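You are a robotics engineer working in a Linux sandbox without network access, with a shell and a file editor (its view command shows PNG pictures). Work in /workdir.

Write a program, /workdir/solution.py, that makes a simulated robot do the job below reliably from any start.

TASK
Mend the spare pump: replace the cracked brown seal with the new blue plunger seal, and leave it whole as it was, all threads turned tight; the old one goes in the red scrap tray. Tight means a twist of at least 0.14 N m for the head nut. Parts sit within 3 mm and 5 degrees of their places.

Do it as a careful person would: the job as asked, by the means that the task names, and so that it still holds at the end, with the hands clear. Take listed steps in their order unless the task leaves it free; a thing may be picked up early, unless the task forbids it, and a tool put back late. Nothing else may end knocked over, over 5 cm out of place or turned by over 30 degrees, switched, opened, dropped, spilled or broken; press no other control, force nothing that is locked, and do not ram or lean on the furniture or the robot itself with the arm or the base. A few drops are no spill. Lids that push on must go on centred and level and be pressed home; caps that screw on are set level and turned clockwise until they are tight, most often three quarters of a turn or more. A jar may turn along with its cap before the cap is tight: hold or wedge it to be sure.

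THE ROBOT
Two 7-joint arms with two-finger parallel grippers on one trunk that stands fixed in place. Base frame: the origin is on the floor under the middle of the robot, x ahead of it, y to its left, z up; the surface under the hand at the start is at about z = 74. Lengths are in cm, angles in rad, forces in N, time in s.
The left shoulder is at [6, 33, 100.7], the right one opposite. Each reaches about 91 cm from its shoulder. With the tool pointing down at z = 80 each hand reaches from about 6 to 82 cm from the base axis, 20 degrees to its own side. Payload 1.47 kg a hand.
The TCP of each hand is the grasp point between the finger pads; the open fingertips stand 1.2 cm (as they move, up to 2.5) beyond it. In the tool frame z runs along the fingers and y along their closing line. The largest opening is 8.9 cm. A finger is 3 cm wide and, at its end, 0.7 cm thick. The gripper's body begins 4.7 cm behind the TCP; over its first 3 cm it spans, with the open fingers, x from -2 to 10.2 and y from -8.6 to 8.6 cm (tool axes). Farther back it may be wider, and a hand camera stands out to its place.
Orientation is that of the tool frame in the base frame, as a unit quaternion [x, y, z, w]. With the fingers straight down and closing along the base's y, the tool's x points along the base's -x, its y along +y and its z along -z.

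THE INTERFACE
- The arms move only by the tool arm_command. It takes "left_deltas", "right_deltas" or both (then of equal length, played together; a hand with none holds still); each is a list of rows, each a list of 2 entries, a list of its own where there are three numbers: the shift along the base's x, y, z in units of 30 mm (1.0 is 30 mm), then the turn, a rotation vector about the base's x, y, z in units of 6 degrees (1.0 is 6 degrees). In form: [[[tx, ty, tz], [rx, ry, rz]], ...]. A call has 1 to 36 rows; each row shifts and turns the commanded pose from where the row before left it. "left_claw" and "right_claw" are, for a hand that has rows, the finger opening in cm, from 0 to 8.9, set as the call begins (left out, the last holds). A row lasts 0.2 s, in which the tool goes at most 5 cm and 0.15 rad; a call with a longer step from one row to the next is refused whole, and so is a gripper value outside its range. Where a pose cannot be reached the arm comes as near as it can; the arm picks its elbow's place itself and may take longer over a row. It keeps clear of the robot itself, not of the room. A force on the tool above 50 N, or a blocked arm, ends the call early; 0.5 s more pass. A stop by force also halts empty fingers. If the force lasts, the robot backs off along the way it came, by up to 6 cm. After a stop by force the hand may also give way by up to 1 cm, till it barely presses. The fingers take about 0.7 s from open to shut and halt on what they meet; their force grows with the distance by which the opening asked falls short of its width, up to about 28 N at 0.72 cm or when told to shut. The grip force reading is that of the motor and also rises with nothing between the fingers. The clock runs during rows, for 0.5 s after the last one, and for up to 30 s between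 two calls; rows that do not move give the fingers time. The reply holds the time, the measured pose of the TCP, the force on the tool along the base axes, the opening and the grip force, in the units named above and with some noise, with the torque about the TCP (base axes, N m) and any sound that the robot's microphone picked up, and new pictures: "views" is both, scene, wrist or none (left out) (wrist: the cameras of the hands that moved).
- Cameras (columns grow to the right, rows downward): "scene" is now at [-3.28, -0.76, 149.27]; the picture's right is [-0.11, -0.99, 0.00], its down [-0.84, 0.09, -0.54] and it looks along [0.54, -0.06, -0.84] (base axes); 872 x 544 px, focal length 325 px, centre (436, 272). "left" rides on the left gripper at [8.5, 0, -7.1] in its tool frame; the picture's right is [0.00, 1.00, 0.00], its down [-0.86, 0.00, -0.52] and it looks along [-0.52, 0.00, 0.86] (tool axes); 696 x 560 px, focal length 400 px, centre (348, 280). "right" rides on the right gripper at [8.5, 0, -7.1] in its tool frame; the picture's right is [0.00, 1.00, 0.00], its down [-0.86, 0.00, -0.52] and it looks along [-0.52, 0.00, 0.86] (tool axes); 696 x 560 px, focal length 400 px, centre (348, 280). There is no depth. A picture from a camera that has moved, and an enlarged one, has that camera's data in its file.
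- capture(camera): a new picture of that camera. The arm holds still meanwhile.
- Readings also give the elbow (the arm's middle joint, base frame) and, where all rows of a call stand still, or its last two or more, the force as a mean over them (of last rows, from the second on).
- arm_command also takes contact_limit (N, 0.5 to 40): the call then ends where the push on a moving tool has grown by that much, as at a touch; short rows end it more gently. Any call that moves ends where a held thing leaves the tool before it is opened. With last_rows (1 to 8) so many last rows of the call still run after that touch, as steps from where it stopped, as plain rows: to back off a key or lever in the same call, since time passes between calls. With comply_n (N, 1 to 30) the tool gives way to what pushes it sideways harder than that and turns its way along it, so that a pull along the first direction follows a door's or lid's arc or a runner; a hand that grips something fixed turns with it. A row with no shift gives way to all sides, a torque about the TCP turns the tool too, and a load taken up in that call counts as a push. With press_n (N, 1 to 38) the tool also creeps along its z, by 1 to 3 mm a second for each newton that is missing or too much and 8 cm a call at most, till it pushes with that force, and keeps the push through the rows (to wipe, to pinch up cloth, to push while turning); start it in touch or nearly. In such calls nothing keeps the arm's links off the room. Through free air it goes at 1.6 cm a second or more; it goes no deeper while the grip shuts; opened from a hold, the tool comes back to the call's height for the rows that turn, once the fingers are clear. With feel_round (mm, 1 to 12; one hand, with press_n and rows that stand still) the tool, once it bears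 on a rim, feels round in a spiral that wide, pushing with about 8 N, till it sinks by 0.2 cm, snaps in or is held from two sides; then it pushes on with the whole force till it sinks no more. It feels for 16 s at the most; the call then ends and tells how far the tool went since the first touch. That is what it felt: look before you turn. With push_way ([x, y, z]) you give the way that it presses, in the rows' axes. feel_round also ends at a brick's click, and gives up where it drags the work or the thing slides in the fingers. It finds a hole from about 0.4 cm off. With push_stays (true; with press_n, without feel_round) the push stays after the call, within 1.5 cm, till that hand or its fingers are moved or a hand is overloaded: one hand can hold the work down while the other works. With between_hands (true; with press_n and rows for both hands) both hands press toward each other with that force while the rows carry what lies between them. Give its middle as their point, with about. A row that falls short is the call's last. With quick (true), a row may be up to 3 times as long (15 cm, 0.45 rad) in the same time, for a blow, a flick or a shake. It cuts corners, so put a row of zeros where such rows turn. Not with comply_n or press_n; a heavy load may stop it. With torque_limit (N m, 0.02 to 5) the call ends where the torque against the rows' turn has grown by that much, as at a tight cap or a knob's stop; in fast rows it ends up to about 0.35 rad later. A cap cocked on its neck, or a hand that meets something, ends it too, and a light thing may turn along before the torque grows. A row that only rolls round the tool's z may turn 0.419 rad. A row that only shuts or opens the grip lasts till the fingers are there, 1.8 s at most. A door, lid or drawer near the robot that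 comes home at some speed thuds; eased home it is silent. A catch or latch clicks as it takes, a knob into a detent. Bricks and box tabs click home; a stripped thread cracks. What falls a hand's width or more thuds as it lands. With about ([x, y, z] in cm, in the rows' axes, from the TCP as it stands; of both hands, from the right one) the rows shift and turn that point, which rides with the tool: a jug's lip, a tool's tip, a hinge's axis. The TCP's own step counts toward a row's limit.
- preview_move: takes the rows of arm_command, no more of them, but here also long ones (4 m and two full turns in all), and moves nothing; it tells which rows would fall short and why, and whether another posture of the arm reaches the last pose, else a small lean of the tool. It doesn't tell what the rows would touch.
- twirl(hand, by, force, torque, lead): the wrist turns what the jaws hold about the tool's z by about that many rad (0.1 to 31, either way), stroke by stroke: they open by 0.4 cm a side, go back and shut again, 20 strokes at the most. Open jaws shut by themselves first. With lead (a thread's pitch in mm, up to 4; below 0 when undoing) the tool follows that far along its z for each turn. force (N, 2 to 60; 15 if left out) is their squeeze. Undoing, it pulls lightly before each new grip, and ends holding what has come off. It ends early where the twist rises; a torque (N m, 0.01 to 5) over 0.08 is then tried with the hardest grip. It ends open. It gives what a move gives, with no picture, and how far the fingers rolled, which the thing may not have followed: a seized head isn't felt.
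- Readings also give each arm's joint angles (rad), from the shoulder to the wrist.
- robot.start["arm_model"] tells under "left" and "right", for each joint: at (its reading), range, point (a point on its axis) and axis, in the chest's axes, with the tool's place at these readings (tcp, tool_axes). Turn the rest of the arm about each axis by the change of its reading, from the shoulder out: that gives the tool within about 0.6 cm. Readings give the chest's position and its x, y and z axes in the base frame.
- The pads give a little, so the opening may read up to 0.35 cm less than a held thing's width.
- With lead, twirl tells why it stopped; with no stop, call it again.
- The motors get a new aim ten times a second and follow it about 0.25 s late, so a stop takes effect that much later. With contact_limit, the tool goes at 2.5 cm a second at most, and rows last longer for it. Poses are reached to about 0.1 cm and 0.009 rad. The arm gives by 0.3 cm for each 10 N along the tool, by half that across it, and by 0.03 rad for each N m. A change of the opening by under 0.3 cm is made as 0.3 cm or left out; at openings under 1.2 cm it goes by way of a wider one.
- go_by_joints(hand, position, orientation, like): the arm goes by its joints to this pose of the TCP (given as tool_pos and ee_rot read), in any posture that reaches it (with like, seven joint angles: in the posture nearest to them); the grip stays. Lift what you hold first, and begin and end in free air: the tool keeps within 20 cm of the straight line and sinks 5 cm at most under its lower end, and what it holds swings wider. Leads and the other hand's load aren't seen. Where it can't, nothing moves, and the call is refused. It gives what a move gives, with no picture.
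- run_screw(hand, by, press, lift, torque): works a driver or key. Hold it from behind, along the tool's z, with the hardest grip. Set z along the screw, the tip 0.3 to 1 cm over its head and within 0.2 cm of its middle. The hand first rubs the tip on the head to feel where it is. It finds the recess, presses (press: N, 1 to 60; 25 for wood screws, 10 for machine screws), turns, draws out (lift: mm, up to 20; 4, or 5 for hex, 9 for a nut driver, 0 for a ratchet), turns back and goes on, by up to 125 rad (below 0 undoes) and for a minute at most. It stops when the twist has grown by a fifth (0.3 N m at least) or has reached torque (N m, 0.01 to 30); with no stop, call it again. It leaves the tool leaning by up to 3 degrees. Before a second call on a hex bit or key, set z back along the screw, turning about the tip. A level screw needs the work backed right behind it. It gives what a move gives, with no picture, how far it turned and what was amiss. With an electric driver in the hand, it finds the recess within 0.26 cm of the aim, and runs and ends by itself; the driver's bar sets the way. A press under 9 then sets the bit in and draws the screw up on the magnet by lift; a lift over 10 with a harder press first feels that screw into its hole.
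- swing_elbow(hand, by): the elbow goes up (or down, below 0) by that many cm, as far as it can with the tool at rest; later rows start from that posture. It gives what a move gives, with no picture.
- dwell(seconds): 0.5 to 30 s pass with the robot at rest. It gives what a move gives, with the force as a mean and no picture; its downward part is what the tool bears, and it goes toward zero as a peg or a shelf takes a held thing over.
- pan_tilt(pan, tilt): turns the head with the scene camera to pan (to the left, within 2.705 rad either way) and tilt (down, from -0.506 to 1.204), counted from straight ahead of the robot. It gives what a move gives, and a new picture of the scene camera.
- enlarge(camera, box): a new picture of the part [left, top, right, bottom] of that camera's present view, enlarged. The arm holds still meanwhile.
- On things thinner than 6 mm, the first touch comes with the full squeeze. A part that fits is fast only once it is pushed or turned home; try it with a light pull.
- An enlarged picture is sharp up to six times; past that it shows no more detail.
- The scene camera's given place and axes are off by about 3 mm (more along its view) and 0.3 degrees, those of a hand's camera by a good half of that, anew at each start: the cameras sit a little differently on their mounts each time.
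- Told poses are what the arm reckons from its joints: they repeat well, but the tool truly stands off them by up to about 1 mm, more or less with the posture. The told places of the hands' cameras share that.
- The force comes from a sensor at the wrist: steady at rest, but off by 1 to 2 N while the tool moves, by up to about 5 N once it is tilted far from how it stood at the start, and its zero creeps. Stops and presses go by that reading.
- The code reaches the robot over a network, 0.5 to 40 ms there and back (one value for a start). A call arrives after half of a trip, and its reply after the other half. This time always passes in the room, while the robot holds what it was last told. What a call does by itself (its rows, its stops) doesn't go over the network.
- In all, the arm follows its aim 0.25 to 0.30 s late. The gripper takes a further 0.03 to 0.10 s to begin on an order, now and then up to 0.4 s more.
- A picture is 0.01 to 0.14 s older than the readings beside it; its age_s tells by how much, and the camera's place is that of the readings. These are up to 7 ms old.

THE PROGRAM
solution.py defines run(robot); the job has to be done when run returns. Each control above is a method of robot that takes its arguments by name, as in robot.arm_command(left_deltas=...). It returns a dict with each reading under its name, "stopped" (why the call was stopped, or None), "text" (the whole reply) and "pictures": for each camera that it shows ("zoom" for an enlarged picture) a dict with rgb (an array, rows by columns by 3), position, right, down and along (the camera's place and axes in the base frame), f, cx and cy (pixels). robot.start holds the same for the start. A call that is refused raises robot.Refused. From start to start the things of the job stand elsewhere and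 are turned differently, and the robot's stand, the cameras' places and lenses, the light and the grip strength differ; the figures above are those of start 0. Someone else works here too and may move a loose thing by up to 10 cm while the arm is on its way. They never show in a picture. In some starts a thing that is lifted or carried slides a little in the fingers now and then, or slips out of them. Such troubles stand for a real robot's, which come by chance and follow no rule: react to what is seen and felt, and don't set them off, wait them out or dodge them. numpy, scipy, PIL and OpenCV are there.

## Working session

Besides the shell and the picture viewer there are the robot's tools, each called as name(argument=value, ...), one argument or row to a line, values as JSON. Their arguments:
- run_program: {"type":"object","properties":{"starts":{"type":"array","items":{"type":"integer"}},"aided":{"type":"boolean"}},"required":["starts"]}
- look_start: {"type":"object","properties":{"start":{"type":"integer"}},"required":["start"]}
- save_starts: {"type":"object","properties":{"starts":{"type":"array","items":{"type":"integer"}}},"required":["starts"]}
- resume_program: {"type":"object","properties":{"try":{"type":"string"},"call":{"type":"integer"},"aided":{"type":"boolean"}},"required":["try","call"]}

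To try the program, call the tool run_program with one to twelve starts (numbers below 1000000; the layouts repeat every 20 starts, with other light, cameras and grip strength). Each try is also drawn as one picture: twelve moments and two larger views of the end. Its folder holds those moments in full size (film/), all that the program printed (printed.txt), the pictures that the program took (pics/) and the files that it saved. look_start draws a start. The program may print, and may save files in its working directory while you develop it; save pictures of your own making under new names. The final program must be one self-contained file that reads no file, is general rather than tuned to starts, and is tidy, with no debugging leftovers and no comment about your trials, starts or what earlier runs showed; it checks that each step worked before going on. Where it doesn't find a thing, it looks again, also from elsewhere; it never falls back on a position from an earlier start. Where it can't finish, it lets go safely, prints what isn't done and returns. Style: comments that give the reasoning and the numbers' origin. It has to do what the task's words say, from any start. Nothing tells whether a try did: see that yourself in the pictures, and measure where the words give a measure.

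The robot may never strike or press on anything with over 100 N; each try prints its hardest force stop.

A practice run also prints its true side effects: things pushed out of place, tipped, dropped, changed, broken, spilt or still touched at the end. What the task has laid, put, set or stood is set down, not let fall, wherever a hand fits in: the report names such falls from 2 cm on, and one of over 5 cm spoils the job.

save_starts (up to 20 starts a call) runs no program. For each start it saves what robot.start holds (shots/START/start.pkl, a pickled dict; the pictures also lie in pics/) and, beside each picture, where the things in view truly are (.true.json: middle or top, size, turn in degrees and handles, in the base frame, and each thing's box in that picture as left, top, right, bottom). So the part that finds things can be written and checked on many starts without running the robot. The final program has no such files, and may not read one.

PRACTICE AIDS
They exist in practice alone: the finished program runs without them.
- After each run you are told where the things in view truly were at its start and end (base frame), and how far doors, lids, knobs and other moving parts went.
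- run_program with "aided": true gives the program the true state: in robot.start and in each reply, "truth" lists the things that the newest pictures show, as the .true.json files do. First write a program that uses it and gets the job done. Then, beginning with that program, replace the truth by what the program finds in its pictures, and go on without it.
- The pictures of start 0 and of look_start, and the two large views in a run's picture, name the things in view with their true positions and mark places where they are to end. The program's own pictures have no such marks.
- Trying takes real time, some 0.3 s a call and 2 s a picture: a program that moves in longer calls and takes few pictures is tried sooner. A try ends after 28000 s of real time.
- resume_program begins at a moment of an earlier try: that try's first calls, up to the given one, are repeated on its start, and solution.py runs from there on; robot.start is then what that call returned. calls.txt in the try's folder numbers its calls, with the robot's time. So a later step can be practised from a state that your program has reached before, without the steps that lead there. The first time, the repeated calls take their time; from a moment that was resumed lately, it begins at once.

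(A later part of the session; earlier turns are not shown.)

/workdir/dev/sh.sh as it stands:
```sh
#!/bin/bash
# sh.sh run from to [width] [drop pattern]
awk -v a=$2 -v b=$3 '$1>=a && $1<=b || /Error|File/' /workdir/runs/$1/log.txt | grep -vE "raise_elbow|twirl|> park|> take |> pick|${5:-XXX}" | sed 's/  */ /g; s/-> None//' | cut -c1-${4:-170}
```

```bash
cd /workdir && sed -n 1,270p src/p6_job.py
```

```text
# ----------------------------------------------------------------------------------- the job

FINGER_TIGHT = 0.1  # N m; the fingers slip on a nut from 0.13 N m on, short of what is asked
TIGHT = 0.33        # N m; the 0.14 that is asked, with room for the reading's scatter of 0.05
HANDLE_DEPTH = 1.0  # the wrench's handle goes this far beyond the TCP, to clear the gripper's body


class Job(Bench):
    """The repair, step by step. Each step begins by looking, so that it can be tried again."""

    def __init__(self, robot):
        super().__init__(robot)
        self.studs = self.plunger = None  # the nuts' seats, and the old seal's x on the pump

    def on_pump(self, x, height=0.0, yaw=0.0):
        return self.pump.pose.carrying(Pose([x, 0, DECK + height], turn(yaw)))

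    def slanted(self, hand):
        """Angles for work on the pump: the camera 30 degrees off its axis, so that no stud is in the way."""
        return np.array([180 + wrap(self.pump.pose.yaw + 90 - 120 * hand.sign), 0, 0])

    @property
    def fitter(self):
        return self.hand_for(*[self.on_pump(x, 12).at for x in STUDS])

    # ----- looking at the pump

    def stack_on_pump(self, seated=False):
        """The stack's pose if it is on the studs, else None."""
        hand, seat = self.fitter, self.on_pump(0)
        self.travel(hand, seat.at + UP * 12, self.slanted(hand) + [30 * hand.sign, 0, 0], WIDE)
        view = hand.look()
        heights = [0] if seated else np.arange(0, 2.1, 0.3)  # a seal that is not home holds it up
        guesses = [self.on_pump(0, height, yaw) for height in heights for yaw in (-2, -1, 0, 1, 2)]
        rough = scan(view, self.stack.shape, guesses, 1.5 if seated else 0.1)
        pose = fit(view, self.stack.shape, rough, LEVEL_PLAY if seated else (0.04, 0.04, 0.3, 1, 1, 0.3))
        return pose if pose.match > 0.35 and self.stack.has_colour(view, pose) else None

    def nut_on(self, k, seated=False):
        """The pose of the nut on a stud, else None.

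        One picture cannot tell height from distance, so either the stud's place is taken as known,
        or else that the nut is seated.
        """
        hand, seat = self.fitter, self.studs[k]
        self.travel(hand, seat.at + UP * 6, self.slanted(hand), 3)
        view, shape = hand.look(seat.place(ring(1.5, 1))), self.nuts[k].shape
        rises = [0] if seated else np.arange(0, 1.4, 0.1)
        guesses = [Pose(seat.at + UP * rise, turn(yaw)) for rise in rises for yaw in range(0, 60, 10)]
        rough = scan(view, shape, guesses, 0.4 if seated else 0.06)
        pose = fit(view, shape, rough, LEVEL_PLAY if seated else (0.03, 0.03, 0.3, 0.01, 0.01, 8))
        return pose if pose.match > 0.45 else None

    def plunger_view(self, hand, x):
        seat = self.on_pump(x)
        self.travel(hand, seat.at + UP * 9, self.slanted(hand), None if hand.load else 4.2)
        return hand.look(seat.place(ring(2, 1)))

    def seal_on(self, view, seal, x):
        """The pose of that seal if it is down on the plunger at x, else None."""
        pose = scan(view, seal.shape, [self.on_pump(x)], 0.25)
        if pose.match > 0.3 and seal.has_colour(view, pose):
            return fit(view, seal.shape, pose, LEVEL_PLAY)
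        return None

    def measure_pump(self):
        pose = self.stack_on_pump(seated=True)
        if pose is None:
            raise Trouble('the pump head is not to be seen from above')
        self.pump.pose = Pose(np.append(pose.at[:2], TABLE), turn(pose.yaw))
        self.stack.pose = self.on_pump(0)
        self.studs = [self.on_pump(x, HEAD_TOP) for x in STUDS]
        for k in (1, 0):
            pose = self.nut_on(k, seated=True)
            if pose is None:
                raise Trouble('a head nut is not to be seen')
            self.studs[k].at[:2] = pose.at[:2]
            self.nuts[k].pose, self.nuts[k].lost = pose, False

    # ----- fitting a held thing

    def check_hold(self, hand):
        """Look whether the load has slid in the fingers. Till it has, its pose as taken is the more exact."""
        thing, view = hand.load, hand.look()
        tool, held = hand.tool, hand.held
        if thing.small:
            square = Pose(held.at, tool.R @ attitude(ORIGIN) @ turn(thing.period / 2))
            pose = scan(view, thing.held_shape, [square], 1, tool.R)
            if pose.match < 0.25 or norm(pose.at - held.at) > 0.28 or not thing.has_colour(view, pose):
                raise Trouble(f'{thing.name} has slid in the fingers')
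            return
        # Between flat pads a thing can only slide along them and turn about the closing line.
        guesses = [tool.carrying(Pose(ORIGIN, turn(0, pitch))).carrying(hand.hold) for pitch in np.arange(-12, 12.1, 1)]
        rough = scan(view, thing.shape, guesses, 1.2, tool.R[:, [0, 2, 1]])
        pose = fit(view, thing.shape, rough, (0.15, 0.02, 0.15, 0.1, 1.5, 0.1), tool.R, tool.at)
        if pose.match < 0.3:
            raise Trouble(f'{thing.name} is not to be made out in the fingers')
        if norm(pose.place(thing.corners) - held.place(thing.corners), axis=1).max() > 0.3:
            hand.hold = tool.relative(pose)

    def over(self, hand, goal, height, near_yaw=None):
        """The TCP and the angles that have the load `height` over its goal."""
        pose = Pose(goal.at + UP * height, goal.R).carrying(hand.hold.relative(Pose(ORIGIN)))
        return pose.at, angles_of(pose.R, hand.angles[0] if near_yaw is None else near_yaw)

    def line_up(self, hand, goal, height, near_yaw):
        self.travel(hand, *self.over(hand, goal, height, near_yaw))
        self.check_hold(hand)

    def line_up_small(self, hand, at, height):
        """The same for a nut or seal, whose turn is free; returns the goal."""
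        angles = self.slanted(hand)
        goal = Pose(at, attitude(angles) @ hand.hold.R)
        self.line_up(hand, goal, height, angles[0])
        return goal

    def height_over(self, hand, goal):
        return hand.held.at[2] - goal.at[2]

    def ease_down(self, hand, goal, rim, play):
        """Lower the load to its goal, into a fit that begins `rim` above that and leaves `play` all round.

        Where it stands on the rim, it is raised and tried a little aside, in a sunflower's pattern
        that leaves no gap as wide as the play. Where it rubs farther in, the hand leans on it and
        gives way to the push from the side.
        """
        offsets = [turn(137.5 * k) @ [0.7 * play * math.sqrt(k), 0, 0] for k in range(1, 61)]
        hand.go(*self.over(hand, goal, rim + 0.8), pace=0.5, touch=4)
        hand.rest()
        free, rubs = hand.force, 0
        while offsets and rubs < 6:
            hand.shift(-UP * (self.height_over(hand, goal) + 0.25), pace=0.15, touch=4)
            height = self.height_over(hand, goal)
            # What stays just short of its goal is there, and has slid down in the fingers.
            if height < 0.27 or (rubs >= 3 and height < min(1, rim - 0.3)):
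                return
            if height > rim + 0.4:
                hand.shift(UP * 1.5, pace=0.5)
                raise Trouble(f'{hand.load.name} touches down too early; it may have slid in the fingers')
            if height < rim - 0.3:
                rubs += 1
                hand.shift(-UP * 0.2)
                # The arm gives 0.015 cm for each N from the side.
                hand.shift(np.append(np.clip(0.03 * (hand.force - free)[:2], -0.1, 0.1), 0.2))
            else:
                hand.shift(UP * 0.5, pace=0.5)
                hand.go(*self.over(hand, Pose(goal.at + offsets.pop(0), goal.R), self.height_over(hand, goal)))
        raise Trouble(f'{hand.load.name} does not go down into its place')

    # ----- taking it apart

    def remove_nut(self, k):
        hand, nut = self.fitter, self.nuts[k]
        pose = self.nut_on(k)
        if pose is None:
            nut.lost = True
            return self.park(self.take(nut, self.studs[k].at + UP * HOVER))
        self.close_over(hand, nut, pose)
        for _ in range(6):
            stopped = hand.twirl(by=-31, lead=-PITCH)
            if 'come off' in stopped:
                break
            if 'nothing' in stopped:
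                raise Trouble('the fingers lost the nut')
        else:
            raise Trouble('the nut does not come off')
        hand.note_load(nut, Pose([0, 0, fingertips(1.3) + 0.25], attitude(ORIGIN) @ turn(30)))
        hand.shift(UP * 2.2, pace=0.5)
        hand.raise_elbow()
        self.park(hand)

    def close_over(self, hand, nut, pose):
        """Bring the open fingers down beside the flats of a nut on its stud."""
        nut.pose = pose
        angles = hand.angles + [wrap(pose.yaw + 30 - hand.angles[0], 60), 0, 0]
        hand.go(np.append(pose.at[:2], hand.aim[2]), angles)
        at = pose.at + UP * (fingertips(1.3) + 0.23)
        if hand.go(at, pace=0.5, touch=5) and hand.aim[2] > at[2] + 0.3:
            raise Trouble('the fingers met something on the way to a nut')

    def remove_stack(self):
        hand, stack = self.fitter, self.stack
        pose = self.stack_on_pump()
        if pose is None:
            return self.hunt(stack)
        stack.pose = pose
        hand.claw(6.5)
        angles = np.array([hand.angles[0] + wrap(pose.yaw - hand.angles[0], 180), 0, 0])
        self.grasp(hand, stack, pose.at + UP * (fingertips(4.2) + 0.7), angles)
        # It weighs 10 N; much more than that means that it has caught on the studs.
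        self.lift(hand, STUD_TOP + 1.8, 25)
        self.park(hand)

    def find_old_seal(self):
        for x in PLUNGERS[::-1]:
            self.old_seal.pose = self.seal_on(self.plunger_view(self.fitter, x), self.old_seal, x)
            if self.old_seal.pose:
                self.plunger = x
                return
        raise Trouble('neither plunger shows a brown seal')

    def pull_off(self, hand, seal, pose):
        """From the place where `plunger_view` leaves the hand."""
        seal.pose = pose
        self.grasp(hand, seal, pose.at + UP * (fingertips(2.15) + 0.23), hand.angles)
        self.lift(hand, PLUNGER_TOP + 1)

    def scrap_old_seal(self):
        seal, tray, over = self.old_seal, self.tray, self.on_pump(self.plunger, 11).at
        hand = next((hand for hand in self.hands if hand.reaches(over, tray.middle + UP * 11)), self.fitter)
        on_pump = norm((seal.middle - over)[:2]) < 3
        pose = on_pump and self.seal_on(self.plunger_view(hand, self.plunger), seal, self.plunger)
        if pose:
            self.pull_off(hand, seal, pose)
        else:
            hand = self.take(seal, tray.middle + UP * 11)
        for _ in range(5):
            above = tray.middle + UP * 11
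            if not hand.reaches(above):
                self.park(hand, self.hand_for(above))
                hand = self.take(seal, above)
            angles = np.array([np.clip(hand.angles[0], hand.facing(above) - 90, hand.facing(above) + 90), 0, 0])
            self.travel(hand, above - UP * 3, angles, stay_clear=True)
            if not self.see(hand.look(), tray, 25):
                self.hunt(tray)
            elif norm((tray.middle - hand.aim)[:2]) < 3:
                break
        self.set_down(hand, tray.pose.at + UP * TRAY_FLOOR, hand.angles)
        view = hand.look()
        seen = self.see(view, tray) and self.see(view, seal, 9)
        if not seen or (abs(tray.pose.local(seal.middle)[:2]) > tray.size[:2] / 2 - 0.5).any():
            raise Trouble('the brown seal is not in the tray')

    # ----- putting it together

    def fit_new_seal(self):
        hand, seal, seat = self.fitter, self.new_seal, self.on_pump(self.plunger)
        if norm((seal.middle - seat.at)[:2]) > 1:
            hand = self.take(seal, seat.at + UP * 11)
            self.slip_over_plunger(hand, seat)
        view = self.plunger_view(hand, self.plunger)
        pose = self.seal_on(view, seal, self.plunger)
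        if pose is None:
            cocked = Pose(seat.at + UP * (PLUNGER_TOP - 0.7))
            if not seal.has_colour(view, cocked):
                self.hunt(seal)
                raise Trouble('the blue seal has fallen off its plunger')
            # Pressed down askew it would only wedge, so it comes off again, in a firmer grip.
            light, seal.squeeze = seal.squeeze, 1.8
            try:
                self.pull_off(hand, seal, cocked)
            finally:
                seal.squeeze = light
            raise Trouble('the blue seal has caught on the end of its plunger')
        # Press it home with a fingertip on each side of the plunger, and feel how high it stands.
        hand.go(pose.at + UP * (PLUNGER_TOP + 0.5 + fingertips(1.5)), pace=1)
        hand.claw(1.5)
        hand.go(pose.at + UP * (0.7 + fingertips(1.5)), pace=0.15, touch=8)
        proud = hand.tool.at[2] - fingertips(1.5) - seat.at[2] - seal.size[2]
        hand.shift(UP * 3, pace=1)
        if proud > 0.25:
            raise Trouble('the blue seal is not home on its plunger')
        seal.pose = pose

    def slip_over_plunger(self, hand, seat):
        """The bore leaves 0.4 mm all round, so the plunger is measured just as the seal was."""
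        view = self.plunger_view(hand, self.plunger)
        plunger = fit(view, PLUNGER_SHAPE, scan(view, PLUNGER_SHAPE, [seat], 0.3), LEVEL_PLAY)
        if plunger.match < 0.35:
            raise Trouble('the bare plunger is not to be seen')
```

```bash
cd /workdir && sed -n 271,520p src/p6_job.py
```

```text
        goal = self.line_up_small(hand, plunger.at, PLUNGER_TOP + 1.6)
        hand.go(*self.over(hand, goal, PLUNGER_TOP + 0.3), pace=0.4)
        # The squeezed bore drags with up to 5 N, and the light grip may slide down the seal. Once it
        # is over the plunger's end that does no harm: let go, it springs round and is loose.
        with contextlib.suppress(Dropped):
            hand.go(*self.over(hand, goal, 0.05), pace=0.15, touch=11)
        self.release(hand, seat)

    def replace_stack(self):
        stack, seat = self.stack, self.on_pump(0)
        if norm((stack.middle - seat.at)[:2]) < 3:
            pose = self.stack_on_pump()
            if pose and pose.at[2] - seat.at[2] < 0.15:
                return
            self.remove_stack()
        hand = self.take(stack, *[self.on_pump(x, 12).at for x in STUDS])
        self.line_up(hand, seat, STUD_TOP + 1.6, hand.facing(seat.at))
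        self.ease_down(hand, seat, STUD_TOP, 0.08)
        self.release(hand, seat)
        hand.shift(UP * HOVER)
        pose = self.stack_on_pump()
        if pose is None or norm(pose.at - seat.at) > 0.2:
            raise Trouble('the head is not down on its seat')

    def replace_nut(self, k):
        hand, nut, seat = self.fitter, self.nuts[k], self.studs[k]
        pose = norm((nut.middle - seat.at)[:2]) < 1.5 and self.nut_on(k)
        if pose:
            self.close_over(hand, nut, pose)
        else:
            hand = self.take(nut, *[self.on_pump(x, 12).at for x in STUDS])
            rim = STUD_TOP - HEAD_TOP - THREAD
            self.ease_down(hand, self.line_up_small(hand, seat.at + UP * THREAD, rim + 1.6), rim, 0.07)
            hand.load, nut.pose = None, seat
        # A rub can pass for the seat, so each stop is tried once more, and a little harder.
        for _ in range(5):
            if (hand.twirl(by=31, lead=PITCH, torque=FINGER_TIGHT)
                    and hand.twirl(by=7, lead=PITCH, torque=1.5 * FINGER_TIGHT)):
                break
        hand.claw(3)
        hand.shift(UP * 3.5, pace=1)
        hand.raise_elbow()
        pose = self.nut_on(k)
        if pose is None or pose.at[2] - seat.at[2] > 0.3:
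            raise Trouble('a head nut has not run down')
        nut.pose, nut.lost = Pose(seat.at, pose.R), False

    # ----- the wrench

    def find_wrench(self, hand):
        """Measure the stand and the wrench in it, which may lean by a degree or two; False if it is empty."""
        stand, wrench, handle = self.stand, self.wrench, self.wrench.shape[:1]
        self.travel(hand, stand.pose.at + UP * 19, np.array([180 + wrap(stand.pose.yaw + 90, 180), 0, 0]), WIDE)
        view = hand.look()
        guesses = [stand.pose.carrying(Pose(UP * STAND_FLOOR, turn(yaw))) for yaw in range(-30, 31, 3)]
        seen = fit(view, handle, scan(view, handle, guesses, 2), LEVEL_PLAY)
        there = seen.match > 0.4 and wrench.has_colour(view, seen)
        if there:
            view.hide(seen.place(handle[0].corners * [1.05, 1.3, 1]))  # or its edge passes for the stand's
        pose = settle(view, stand, [stand.pose.carrying(Pose(ORIGIN, turn(yaw))) for yaw in (-3, 0, 3)], 2)
        if pose is None:
            raise Trouble('the wrench stand is not to be seen')
        stand.pose, foot = pose, pose.at + UP * STAND_FLOOR
        if there:
            wrench.pose = Pose(foot, Rotation.from_rotvec(np.cross(UP, seen.at - foot) / HANDLE).as_matrix() @ seen.R)
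        return there

    def recover_wrench(self, hand):
        """After a fall, find the wrench and stand it on its socket where that hand can take it."""
        for _ in range(4):
            self.hunt(self.wrench)
            if not self.wrench.lying:
                return
            self.park(self.pick(self.wrench, self.hands[::-1])[0], hand)
        raise Trouble('the fallen wrench could not be stood up')

    def take_wrench(self, hand):
        """By the handle, with the hand leaning 40 degrees: upright it would not reach the far nut."""
        wrench = self.wrench
        if not self.find_wrench(hand):
            self.recover_wrench(hand)
        handy = hand.facing(wrench.pose.at) - 55
        angles = np.array([handy + wrap(wrench.pose.yaw - handy, 180), 40, 0])
        along = attitude(angles)[:, 2]
        handle = wrench.pose.place(UP * HANDLE)
        # The jaws set it upright across the closing line, so they go over its foot.
        across = attitude(angles)[:, 1]
        handle -= across * ((handle - wrench.pose.at) @ across)
        self.travel(hand, handle - 6 * along, angles, 4)
        if hand.go(handle - HANDLE_DEPTH * along, pace=0.5, touch=5):
            raise Trouble('the fingers met something on the way to the wrench')
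        self.shut_on(hand, wrench, wrench.pose.place(UP * HANDLE), 1.6)
        self.lift(hand, STAND_TOP + 1)

    def measure_wrench(self, hand, view):
        """Between the pads the wrench can sag and swivel; a side force of 3 N swivels it.

        The camera sees the handle end on. That end is found first, then the swivel about it that
        puts the socket where the picture has it. A slide toward the camera hardly shows, so after
        more than a small sag the wrench has to be taken afresh.
        """
        shape, held, grip = self.wrench.shape, hand.held, UP * HANDLE
        end = grip + [3.7 * np.sign(held.local(view.camera.at)[0]), 0, 0]
        upward, across = held.R[:, [2, 1]] * [1, 0.1], held.R[:, [1, 1]] / 2
        rough = scan(view, shape[:1], [held.pitched(angle, grip) for angle in range(-6, 7, 3)], 1.5, upward)
        rough = scan(view, shape[2:], [rough.pitched(angle, end) for angle in np.arange(-10, 10, 0.2)], 0.2, across)
        pose = fit(view, shape, rough, (0.03, 0.05, 0.3, 0.3, 2, 0.3), rough.R, rough.place(grip))
        if pose.match < 0.4:
            raise Trouble('the wrench is not to be made out in the fingers')
        hand.hold = hand.tool.relative(pose)
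        if norm(hand.hold.place(grip) - [0, 0, HANDLE_DEPTH]) > 0.6:
            raise Trouble('the wrench has slid in the fingers')

    def dock(self, hand, target, yaw, period, depth, rim):
        """Lower the socket over a nut or into the stand, in a turn that fits and leaves room to tighten."""
        def goal(at, yaw):
            ahead = hand.held.yaw - hand.angles[0]
            # Leaning so, the wrist turns freely between yaws of 20 and 100.
            return Pose(at + UP * depth, turn(ahead + 70 + wrap(yaw - ahead - 70, period)))

        # From a little aside and back, this hand's camera sees the target past the socket.
        rough = goal(target.pose.at, yaw)
        aside = attitude([self.over(hand, rough, 0, 70)[1][0], 0, 0]) @ [1.5, 2.5, 0]
        self.travel(hand, *self.over(hand, Pose(rough.at + aside, rough.R), rim + 2, 70))
        view = hand.look()
        self.measure_wrench(hand, view)
        guesses = [target.pose.carrying(Pose(ORIGIN, turn(step))) for step in range(-12, 13, 3)]
        pose = fit(view, target.shape, scan(view, target.shape, guesses, 0.6), LEVEL_PLAY)
        if pose.match < 0.45:
            raise Trouble(f'{target.name} is not to be seen from the wrench')
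        exact = goal(pose.at, yaw + wrap(pose.yaw - target.pose.yaw, 60))
        hand.go(*self.over(hand, exact, rim + 1.7))
        self.ease_down(hand, exact, rim, 0.05)

    def tighten(self, k):
        hand, nut = self.hands[1], self.nuts[k]
        if hand.load is None:
            self.take_wrench(hand)
        for _ in range(3):
            self.dock(hand, nut, nut.pose.yaw, 60, 0, nut.size[2])
            hand.shift(UP * 0.15)
            tip = hand.hold.at
            free, twist = hand.twist_about(tip), 0
            while twist < TIGHT and hand.angles[0] > 22:
                hand.swivel(-4, tip)
                twist = hand.twist_about(tip) - free
            nut.pose = Pose(nut.pose.at, turn(hand.held.yaw + 4))
            hand.swivel(4, tip)  # within the socket's play, to free it
            self.lift(hand, nut.size[2] + 1.7)
            if twist >= TIGHT:
                return
        raise Trouble('the nut does not get tight')

    def return_wrench(self):
        hand = self.hands[1]
        if hand.load is None:
            if self.find_wrench(hand):
                return
            self.take_wrench(hand)
        self.dock(hand, self.stand, self.stand.pose.yaw, 180, STAND_FLOOR, STAND_TOP - STAND_FLOOR)
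        self.release(hand, hand.held)
        hand.shift(-5 * attitude(hand.angles)[:, 2], pace=1)
        if not self.find_wrench(hand):
            raise Trouble('the wrench is not back in its stand')

    # ----- all of it

    def regroup(self, trouble):
        """After a mishap: note where a dropped thing fell, and get the hands empty and free of the work."""
        for hand in self.hands:
            thing = hand.load
            if isinstance(trouble, Stuck):
                with contextlib.suppress(Trouble):
                    hand.unwind()
            if thing and isinstance(trouble, Dropped):
                fallen, hand.load, thing.lost = hand.held, None, True
                thing.pose = Pose(np.append(fallen.at[:2], self.room(thing).floor(fallen.at)[0]), turn(fallen.yaw))
            elif thing:
                self.park(hand)
            elif norm(hand.aim - hand.home[0]) > 1:
                hand.claw(max(hand.opening, 3))
                hand.shift(UP * 3, pace=1)

    def insist(self, step, *arguments):
        for _ in range(7):
            try:
                return step(*arguments)
            except Trouble as first:
                trouble = first
            for _ in range(3):
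                try:
                    self.regroup(trouble)
                    break
                except Trouble as further:
                    trouble = further
            if any(hand.load for hand in self.hands):  # the step would begin by opening the fingers
                break
        raise trouble

    def leave(self):
        """Set down whatever is still held, if need be right where it is, and take the hands away."""
        for hand in self.hands:
            with contextlib.suppress(Trouble, self.robot.Refused):
                if hand.load:
                    self.park(hand)
            with contextlib.suppress(Trouble, self.robot.Refused):
                if hand.load:
                    hand.shift(UP * (TABLE - hand.held.at[2]), pace=0.3, touch=5)
                    self.release(hand, hand.held)
                self.retire(hand)

    def steps(self):
        return [('finding the things', self.survey),
                ('measuring the pump', self.measure_pump),
                ('undoing the first nut', self.remove_nut, 0),
                ('undoing the second nut', self.remove_nut, 1),
                ('lifting the head off', self.remove_stack),
                ('finding the brown seal', self.find_old_seal),
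                ('scrapping the brown seal', self.scrap_old_seal),
                ('fitting the blue seal', self.fit_new_seal),
                ('putting the head back', self.replace_stack),
                ('running the first nut down', self.replace_nut, 1),
                ('running the second nut down', self.replace_nut, 0),
                ('tightening the first nut', self.tighten, 1),
                ('tightening the second nut', self.tighten, 0),
                ('putting the wrench back', self.return_wrench)]


def run(robot):
    job = Job(robot)
    steps = job.steps()
    try:
        while steps:
            job.insist(*steps[0][1:])
            steps.pop(0)
        print('The pump is mended.')
    except (Trouble, robot.Refused) as trouble:
        print(f'Stopped, as {trouble}. Not done: ' + ', '.join(step[0] for step in steps) + '.')
    job.leave()
```

```bash
cd /workdir && cat dev/sum.sh; cat dev/wrap.py | sed -n 1,115p; for r in 413 418 409; do echo == $r; grep -n -i -E "twist|tighten" runs/073_start$r/log.txt | cut -c1-200 | tail -30; done
```

```text
#!/bin/bash
# sum.sh 039: troubles, pecks and final twists of each try
for d in /workdir/runs/$1_start*; do
  echo "$(basename $d): touches $(grep -c TOUCH $d/log.txt) twists $(grep -B2 -E 'tw .*' $d/log.txt | awk '/ tw /{for(i=1;i<=NF;i++) if($i=="tw") t=$(i+1); if(p>0.2&&t<0.1) printf "%s ",p; p=t}') cpu $(grep END $d/log.txt | awk '{print $NF}')"
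  grep -E '!!|SOUND|Error|PREVIEW' $d/log.txt | awk '$1>5' | sed 's/  */ /g' | cut -c1-130 | head -${2:-6}
done


# ======================= DEV WRAPPER (not in the final program)
import builtins, pickle, traceback, functools, time as _time
np.set_printoptions(precision=2, suppress=True, linewidth=200)
_D = dict(depth=0, n=0, t=0, truth=None, job=None, view=None)
def log(*a):
    with open('log.txt', 'a') as f: builtins.print('%5.0f' % _D['t'], ' ' * _D['depth'], *a, file=f)
def _fmt(x):
    if isinstance(x, Pose): return 'P%s y%.1f t%.1f m%.2f' % (x.at, x.yaw, x.tilt, x.match)
    if isinstance(x, Thing): return x.name.split()[-2 if 'seal' in x.name[-5:] else -1]
    if isinstance(x, Hand): return x.side[0].upper()
    if isinstance(x, View): return 'v%d' % getattr(x, 'n', -1)
    if isinstance(x, np.ndarray): return str(x)
    if isinstance(x, (tuple, list)): return '(' + ' '.join(map(_fmt, x)) + ')'
    if isinstance(x, float): return '%.2f' % x
    return str(x)
def _trace(cls, names, enter=False):
    for name in names.split():
        def mk(f, name=name):
            @functools.wraps(f)
            def g(self, *a, **k):
                if enter: log('>', name, *map(_fmt, a))
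                _D['depth'] += enter
                try: r = f(self, *a, **k)
                except Exception as e:
                    _D['depth'] -= enter
                    if not getattr(e, 'told', 0): log('!!', name, repr(e)); e.told = 1
                    raise
                _D['depth'] -= enter
                if not enter:
                    x = ''
                    if name == 'see': x = _fmt(a[1].pose) + _err(a[1])
                    if name in ('check_hold', 'shut_on', 'measure_wrench'): x = 'hold ' + _fmt(a[0].hold) + ' open %.2f' % a[0].opening + _err(a[0].load, a[0].tool.carrying(a[0].hold))
                    if name == 'find_wrench': x = _fmt(self.stand.pose) + ' ' + _fmt(self.wrench.pose)
                    log(name, *map(_fmt, a), '->', _fmt(r), x)
                return r
            return g
        if hasattr(cls, name): setattr(cls, name, mk(getattr(cls, name)))
def _err(thing, pose=None):
    pose = pose or thing.pose
    if not _D['truth'] or pose is None: return ''
    key = {'nut': 'nut', 'case': 'seal case'}.get(_fmt(thing), _fmt(thing)); m = pose.place(thing.centre)
    c = [t for t in _D['truth'] if key in t['name'] and 'centre' in t]
    if not c: return ' (no truth)'
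    t = min(c, key=lambda t: norm(t['centre'] - m))
    return ' ERR %s yaw %.0f tilt %s' % (m - t['centre'] - [0, 0, key == 'seal case'], wrap(pose.yaw - t['yaw'], thing.period or 1e-9), t['tilt'])
_trace(Bench, 'survey hunt confirm pick take park set_down', True)
_trace(Bench, 'see shut_on best_grip')
_trace(Job, 'recover_wrench measure_pump remove_nut remove_stack find_old_seal scrap_old_seal fit_new_seal replace_stack replace_nut take_wrench tighten return_wrench regroup ease_down dock slip_over_plunger', True)
_trace(Job, 'stack_on_pump nut_on seal_on check_hold find_wrench measure_wrench')
_trace(Hand, 'twirl calibrate raise_elbow unwind')
_uw = Hand.unwind
def _u(self):
    log('Q before', self._read('joint angles')); _uw(self); log('Q after', self._read('joint angles'))
Hand.unwind = _u
_follow = Hand.follow
def _f(self, points, angles, **k):
    try: r = _follow(self, points, angles, **k)
    finally:
        if k.get('touch') or VERBOSE or k.get('tip') is not None:
            tip = k.get('tip', ORIGIN)
            log('.', _fmt(self), 'to', np.array(points[-1]), 'is', self.tool.place(tip), self.angles.round(1), 'F', self.force, 'tw %.2f' % self.twist_about(tip), 'TOUCH' if locals().get('r') else '')
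    return r
Hand.follow = _f
_vinit = View.__init__
def _v(self, picture, white=1.0, camera=None):
    _vinit(self, picture, white, camera); self.n = _D['n']; _D['n'] += 1
    h = _D['job'] and [(x.side, x.tool.at, x.tool.R, x.opening, x.hold and (x.hold.at, x.hold.R)) for x in _D['job'].hands]
    p = dict(picture, rgb=cv2.imencode('.png', np.asarray(picture['rgb']))[1], camera=(self.camera.at, self.camera.R), white=white, truth=_D['truth'], hands=h)
    pickle.dump(p, open('v%03d.pkl' % self.n, 'wb'))
View.__init__ = _v
class _Robot:
    def __init__(s, r): s.r = r; s.start = r.start; s.Refused = r.Refused
    def __getattr__(s, name):
        def f(**k):
            _D['calls'] = _D.get('calls', 0) + 1; r = getattr(s.r, name)(**k); _D['t'] = r.get('time_s', _D['t']); _D['truth'] = r.get('truth')
            if r.get('stopped') and 'as much as was asked' not in r['stopped'] and name != 'twirl': log('STOP', name, r['stopped'][:200])
            if name == 'preview_move' and 'fall short' in r['text']: log('PREVIEW', r['text'][:200])
            if 'sound' in r.get('text', '').lower() or 'heard' in r.get('text', '').lower(): log('SOUND', [l for l in r['text'].split('\n') if 'sound' in l.lower() or 'heard' in l.lower()])
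            return r
        return f
_jinit = Job.__init__
def _j(self, robot):
    _jinit(self, robot); _D['job'] = self
    if RESUME:
        S = pickle.load(open('/workdir/runs/%s/ck%02d.pkl' % RESUME[:2], 'rb')); _D['calls'] = S['calls']
        P = lambda x: x and Pose(*x)
        for t, p in zip(self.things, S['poses']): t.pose = P(p); t.lost = p is None
        self.__dict__.update(S['misc']); self.studs = [Pose(*p) for p in S['studs']]
        for h, (aim, ang, load, hold, cam, white, n) in zip(self.hands, S['hands']):
            h.aim, h.angles, h.load, h.hold = aim, ang, load is not None and self.things[load] or None, P(hold)
            h.sight = View(dict(rgb=np.zeros((560, 696, 3), np.uint8), right=[1, 0, 0], down=[0, 1, 0], along=[0, 0, 1], position=[0, 0, 0], f=n[0], cx=n[1][0] + .5, cy=n[1][1] + .5), white=white); h.sight.camera = P(cam)
RESUME = None
_steps, _insist = Job.steps, Job.insist
Job.steps = lambda self: _steps(self)[RESUME[1] if RESUME else 0:RESUME[2] if RESUME and len(RESUME) > 2 else None]
def _i(self, step, *a):
    k = [s[1:] for s in _steps(self)].index((step, *a)); P = lambda p: p and (p.at, p.R)
    if k:
        pickle.dump(dict(calls=_D['calls'], poses=[P(t.pose) for t in self.things], misc={k: v for k, v in self.__dict__.items() if k in ('white', 'plunger')}, studs=[P(p) for p in self.studs or []],
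            hands=[(h.aim, h.angles, self.things.index(h.load) if h.load else None, P(h.hold), P(h.sight.camera), h.sight.white, (h.sight.f, h.sight.centre)) for h in self.hands]), open('ck%02d.pkl' % k, 'wb'))
        log('== step', k, 'call', _D['calls'])
    return _insist(self, step, *a)
Job.insist = _i
Job.__init__ = _j
_run = run
VERBOSE = 0
def run(robot):
    try: _run(_Robot(robot))
    except Exception: log(traceback.format_exc()); print('CRASH', traceback.format_exc()[-300:])
    log('END cpu %.0f' % _time.process_time())
== 413
108:  740   twirl -> the twist at the wrist rose to the torque asked for 
109:  751   twirl -> the twist at the wrist rose to the torque asked for 
127:  921   twirl -> the twist at the wrist rose to the torque asked for 
128:  941   twirl -> the twist at the wrist rose to the torque asked for 
132:  950  > tighten 1
150:  997  > tighten 0
== 418
107:  732   twirl -> the twist at the wrist rose to the torque asked for 
108:  743   twirl -> the twist at the wrist rose to the torque asked for 
126:  912   twirl -> the twist at the wrist rose to the torque asked for 
127:  923   twirl -> the twist at the wrist rose to the torque asked for 
131:  930  > tighten 1
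150:  978  > tighten 0
== 409
111:  739   twirl -> the twist at the wrist rose to the torque asked for 
112:  750   twirl -> the twist at the wrist rose to the torque asked for 
130:  921   twirl -> the twist at the wrist rose to the torque asked for 
131:  932   twirl -> the twist at the wrist rose to the torque asked for 
135:  939  > tighten 1
152:  986  > tighten 0
```

```bash
cd /workdir && for r in 413 418 409; do echo == $r; sed -n '/> tighten 1/,/> return_wrench/p' runs/073_start$r/log.txt | grep -E " tw |tighten" | sed 's/  */ /g' | cut -c1-160 | awk '{print}' | grep -v TOUCH | cut -d' ' -f2,10-40 ; done
```

```text
== 413
950
970 is [ 52.08 -23.65 84.48] [90. 40. -0.1] F [ 0.8 -1.5 -0.6] tw 0.06 
973 is [ 52.06 -23.69 88.28] [90. 40. -0.1] F [ 0.9 -1.5 -1.8] tw 0.07 
982 [51.34 3.61 99.71] [77.6 40. -0.7] F [ 0.8 -1.6 -1.7] tw 0.11 
990 [51.48 4.38 87.06] [73.7 40.1 -0.7] F [ 1.1 0.5 -1.3] tw 0.16 
991 [51.5 4.38 87.06] [69.8 40.1 -0.7] F [ 2.6 1.4 -1.5] tw 0.39 
992 [51.49 4.4 87.04] [65.8 40.1 -0.7] F [ 3.5 1.8 -3.4] tw 0.44 
994 [51.48 4.37 87.05] [61.9 40.1 -0.7] F [ 2.2 1. -1.2] tw 0.49 
995 [51.49 4.36 87.07] [65.8 40.1 -0.6] F [ 0.8 -0.4 -1.9] tw 0.16 
997 is [ 51.15 3.72 100.6 ] [65.8 40. -0.6] F [ 1.1 -1.4 -1.3] tw 0.17 
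997
1003 is [51.33 14.79 99.75] [79. 39.6 -0.7] F [ 1. -1.7 -1.5] tw 0.12 
1010 [51.5 15.57 87.06] [75. 39.7 -0.8] F [ 1.3 0.8 -2.6] tw 0.15 
1012 [51.49 15.54 87.06] [71. 39.7 -0.7] F [ 3.1 1. -3.4] tw 0.36 
1013 [51.47 15.55 87.07] [67.1 39.6 -0.7] F [ 2.6 1.5 -2.3] tw 0.43 
1014 [51.49 15.57 87.06] [63.1 39.6 -0.7] F [ 2.2 1. -1.7] tw 0.51 
1015 [51.49 15.53 87.02] [67.1 39.6 -0.7] F [-0.2 -0.1 -1.3] tw 0.14 
1017 is [ 51.14 14.89 100.66] [67.1 39.6 -0.7] F [ 1. -1.5 -1.6] tw 0.14 
== 418
930
950 is [ 57.11 -23.62 84.54] [90.1 40. -0.1] F [ 0.8 -0.3 -0.1] tw 0.09 
954 is [ 57.09 -23.7 88.36] [90.1 40. -0.1] F [ 0.6 -0.1 -1.2] tw 0.07 
963 [56.42 3.7 99.58] [76.7 40. -0.3] F [ 0.5 -0.2 -0.5] tw 0.06 
970 [56.53 4.43 87.14] [72.7 40. -0.2] F [ 0.4 0.5 -0.9] tw 0.07 
972 [56.52 4.44 87.11] [68.8 40. -0.2] F [-1.1 2. -2.3] tw 0.32 
973 [56.52 4.43 87.11] [64.8 39.9 -0.2] F [-2.2 1. -0.5] tw 0.36 
974 [56.48 4.42 87.12] [60.9 39.9 -0.2] F [ 0. 2. -0.4] tw 0.41 
975 [56.49 4.45 87.12] [57. 40. -0.2] F [-2.7 0.9 -0.2] tw 0.55 
976 [56.56 4.45 87.11] [59.9 40. -0.2] F [-0.6 1.3 -0.3] tw 0.08 
978 is [ 56.25 3.74 100.61] [60. 40. -0.1] F [ 0.5 -0.3 -0.9] tw 0.06 
978
984 [56.39 14.83 99.56] [75.8 40. -0.4] F [ 0.3 0. -0.6] tw 0.04 
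989 [56.38 14.84 97.16] [75.9 40. -0.4] F [0.4 1.6 2.8] tw 0.06 
992 [56.54 15.67 86.97] [72. 40.1 -0.4] F [0.1 2.3 2.3] tw 0.07 
993 [56.5 15.64 86.96] [68.8 40.1 -0.4] F [1.2 3.2 2.6] tw 0.35 
994 [56.52 15.64 86.97] [64.8 40.1 -0.4] F [-0.4 1.9 3.6] tw 0.41 
995 [56.54 15.66 86.98] [68. 40.1 -0.4] F [0.7 1.8 2.4] tw 0.10 
997 is [ 56.33 14.82 100.33] [68. 40.1 -0.4] F [ 0.7 -0.1 -0.8] tw 0.07 
== 409
939
960 is [ 62.08 -23.69 84.57] [90.8 39.9 0.1] F [-0.2 0.8 -0.3] tw -0.03 
963 ] is [ 62.06 -23.75 88.39] [90.7 39.9 0.1] F [-0.3 0.8 -1.2] tw -0.06 
972 [61.38 3.56 99.75] [77.1 39.8 -0.1] F [-0.3 1. -0.9] tw -0.05 
978 [61.39 3.61 97.18] [77.1 39.8 -0.1] F [-0.6 1.5 2. ] tw -0.09 
980 [61.55 4.27 86.86] [73.1 39.9 -0. ] F [0.2 2.4 0.8] tw -0.05 
981 [61.57 4.26 86.86] [69.2 39.9 -0.1] F [3.4 4. 0.3] tw 0.22 
982 [61.57 4.26 86.86] [65.3 39.9 -0.1] F [ 3.1 4.3 -0.3] tw 0.26 
984 [61.56 4.25 86.86] [69.2 39.9 -0.1] F [-0.2 2.7 0.6] tw -0.11 
986 is [ 61.28 3.58 100.54] [69.2 39.9 -0.2] F [-0.3 1. -1. ] tw -0.09 
986
992 [61.27 14.62 99.71] [74.2 39.6 -0.2] F [-0.2 0.8 -0.9] tw -0.05 
1027 [61.52 15.43 87.01] [70.2 39.6 -0.1] F [ 0.5 2. -0.5] tw -0.05 
1028 [61.56 15.45 87.02] [66.3 39.6 -0.2] F [ 3. 3.1 -0.5] tw 0.22 
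1029 [61.53 15.44 87.03] [62.4 39.6 -0.2] F [ 3.4 3.7 -0.8] tw 0.25 
1030 [61.56 15.44 87.03] [59.2 39.6 -0.2] F [ 3.4 3.8 -0.7] tw 0.26 
1031 [61.49 15.43 86.97] [61.9 39.6 -0.2] F [ 0.1 1.8 -0.6] tw -0.13 
1033 is [ 61.15 14.8 100.62] [62. 39.6 -0.2] F [-0.4 1.1 -1. ] tw -0.10 
```

```bash
cd /workdir && echo == 408; dev/sh.sh 073_start408 1005 1090 170 2>&1 | tail -25; echo == 409; dev/sh.sh 073_start409 520 590 170 | tail -30;  echo == 416;  dev/sh.sh 073_start416 395 470 170 | tail -30
```

```text
== 408
 1020 . R to [51.53 5.59 86.98] is [51.55 5.6 86.98] [70.1 39.6 -0.1] F [-0.3 1.1 -0.4] tw 0.07 
 1022 . R to [ 51.3 4.9 100.53] is [ 51.27 4.85 100.51] [70.1 39.6 -0.1] F [ 0.5 0. -1.1] tw 0.07 
 1022 == step 13 call 324
 1022 > return_wrench
 1022 > dock R stand 90.02 180 0.35 2.40
 1025 STOP arm_command stopped in row 16 (right hand): the held thing left the tool; the commanded pose is now the measured one
 1025 !! dock Dropped('the tee wrench slipped out of the fingers')
 1025 > regroup the tee wrench slipped out of the fingers
 1025 > return_wrench
 1032 find_wrench R -> False P[ 51.98 -33. 74. ] y89.8 t0.0 m0.97 P[ 38.49 -18.77 74. ] y81.4 t0.0 m0.00
 1032 > take_wrench R
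 1036 find_wrench R -> False P[ 51.98 -33. 74. ] y89.8 t0.0 m0.97 P[ 38.49 -18.77 74. ] y81.4 t0.0 m0.00
 1036 > recover_wrench R
 1036 > hunt wrench
 1041 see v36 wrench 60 -> True P[ 38.61 -12.15 74. ] y82.3 t0.0 m0.62
 1058 . R to [ 38.52 -12.79 84.2 ] is [ 38.52 -12.74 84.3 ] [82.3 40. -0.1] F [-0.4 -0.4 0.5] tw 0.00 
 1059 shut_on R wrench [ 38.61 -12.15 83.43] 1.60  hold P[6.14 0. 8.28] y180.0 t40.0 m0.62 open 1.60
 1061 . R to [ 38.52 -12.78 87.96] is [ 38.54 -12.75 88.02] [82.3 40. -0.1] F [ 0.2 -0.4 -1. ] tw 0.05 
 1061 > dock R stand 89.85 180 0.35 2.40
 1065 measure_wrench R v37  hold P[6.15 0.03 8.36] y179.6 t40.0 m0.79 open 1.60
 1068 > ease_down R P[ 51.99 -33.04 74.35] y90.0 t0.0 m0.00 2.40 0.05
 1069 . R to [ 52.01 -33.71 87.91] is [ 52.1 -33.72 87.88] [89.6 40. -0.1] F [ 0. -0.1 -0.4] tw 0.03 
 1075 . R to [ 52.02 -33.71 84.4 ] is [ 52.03 -33.73 84.69] [89.6 40. -0.1] F [-0.3 0.3 0.7] tw 0.01 TOUCH
 1084 find_wrench R -> True P[ 51.99 -33.02 74. ] y90.0 t0.0 m0.94 P[ 51.99 -33.02 74.35] y89.5 t0.9 m0.00
 1090 END cpu 39
== 409
 521 == step 8 call 164
 521 > replace_stack
 521 best_grip case (L R) -> (L ([61.45 27.96 75.26] 4.20 149.87 0 0 1.80 0) [61.45 27.96 76.9 ] [149.87 0. 0. ]) 
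 528 see v20 case -> True P[61.51 27.91 73.99] y-30.1 t0.0 m0.54
 528 best_grip case (L R) -> (L ([61.51 27.91 75.44] 4.20 149.94 0 0 1.80 0) [61.51 27.91 77.08] [149.94 0. 0. ]) 
 534 . L to [61.51 27.91 77.08] is [61.49 27.96 77. ] [149.9 0. 0. ] F [0.3 0.4 0.3] tw 0.02 
 536 shut_on L case [61.51 27.91 75.44] 4.20  hold P[ 0.04 -0. 3.03] y-0.0 t0.1 m0.54 open 4.20
 537 . L to [61.51 27.92 78.57] is [61.51 27.96 78.56] [149.9 0. 0.1] F [ 0. 0.2 -10.2] tw 0.01 
 542 check_hold L  hold P[ 0.04 -0. 3.03] y-0.0 t0.1 m0.54 open 4.20
 542 > ease_down L P[61.49 9.91 81.8 ] y-89.9 t0.0 m0.00 6.50 0.08
 547 . L to [61.49 9.94 92.13] is [61.53 9.94 92.06] [90.1 0.1 0. ] F [ -0.1 0.2 -10.2] tw 0.03 
 560 . L to [61.5 9.94 84.61] is [61.53 9.98 84.82] [90.2 0.1 0.1] F [-0.2 -0.1 -8. ] tw 0.02 TOUCH
 567 stack_on_pump -> P[61.57 10. 81.6 ] y-89.9 t0.3 m0.92 
 567 !! replace_stack Trouble('the head is not down on its seat')
 567 > regroup the head is not down on its seat
 570 > replace_stack
 574 stack_on_pump -> P[61.58 10.04 81.61] y-89.9 t0.4 m0.92 
 574 == step 9 call 203
 574 > replace_nut 1
 574 best_grip nut (L R) -> (L ([46.55 3.86 74.51] 1.31 114.11 0 0 1.80 0.00) [46.55 3.86 76.45] [114.11 0. 0. ]) 
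 579 see v24 nut -> True P[46.64 3.73 74. ] y24.0 t0.0 m0.97
 579 best_grip nut (L R) -> (L ([46.64 3.73 74.8 ] 1.31 114.05 0 0 1.80 0.00) [46.64 3.73 76.75] [114.05 0. 0. ]) 
 584 . L to [46.64 3.73 76.75] is [46.59 3.71 76.73] [114. 0. 0.] F [-0.1 0.2 0.2] tw 0.02 
 585 shut_on L nut [46.64 3.73 74.8 ] 1.31  hold P[-0.02 0.01 2.75] y-90.2 t0.4 m0.97 open 1.32
 586 . L to [46.63 3.73 78.25] is [46.63 3.66 78.3 ] [114. 0. -0.] F [-0.3 0.3 0. ] tw 0.02 
== 416
 402 . L to [31.52 3.92 76.17] is [31.49 3.91 76.75] [241.3 0.2 0.1] F [-0.5 0. -0.1] tw -0.01 TOUCH
 404 == step 4 call 67
 404 > remove_stack
 412 stack_on_pump -> P[46.52 9.96 81.75] y-90.0 t0.6 m0.90 
 419 . L to [46.52 9.96 84.84] is [46.42 9.91 84.71] [90. 0. 0.] F [ 0.1 0.1 -0.4] tw 0.00 
 421 shut_on L case [46.5 9.98 84.35] 4.20  hold P[-0.05 -0. 2.99] y0.0 t0.5 m0.90 open 4.19
 423 STOP arm_command stopped in row 9 (left hand): the held thing left the tool; the commanded pose is now the measured one
 423 . L to [46.5 9.95 93.01] is [46.38 9.9 88.88] [90.1 -0. 0. ] F [-0.4 0.2 -0.6] tw -0.01 
 423 !! remove_stack Dropped('the head with the seal case slipped out of the fingers')
 423 > regroup the head with the seal case slipped out of the fingers
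 423 > remove_stack
 428 stack_on_pump -> P[46.52 9.95 81.77] y-89.6 t1.0 m0.67 
 435 . L to [46.52 9.95 84.86] is [46.45 9.87 84.77] [90.3 -0. 0. ] F [-0.1 0.1 -0.3] tw -0.01 
 437 shut_on L case [46.48 9.95 84.37] 4.20  hold P[-0.08 -0. 3.02] y-0.0 t0.1 m0.67 open 4.19
 438 . L to [46.51 9.93 93.15] is [46.45 9.91 84.85] [90.3 -0. 0.1] F [ 4. -2. -10.2] tw -0.06 TOUCH
 438 !! remove_stack Trouble('the head with the seal case has caught on something')
 438 > regroup the head with the seal case has caught on something
 438 > set_down L [46.51 27.92 74. ] [150.26 -0.09 0. ]
 447 . L to [46.57 27.88 76.42] is [46.53 27.85 77.06] [150.2 -0. 0. ] F [-0.7 0.1 -9.2] tw -0.03 TOUCH
 450 > remove_stack
 455 stack_on_pump  
 455 > hunt case
 460 see v13 case 60 -> True P[46.52 27.9 74. ] y-29.9 t0.0 m0.54
 460 == step 5 call 110
 460 > find_old_seal
 468 seal_on v14 brown 2.10 -> P[46.47 7.86 81.8 ] y-83.3 t0.0 m0.57 
 468 == step 6 call 116
 468 > scrap_old_seal
```

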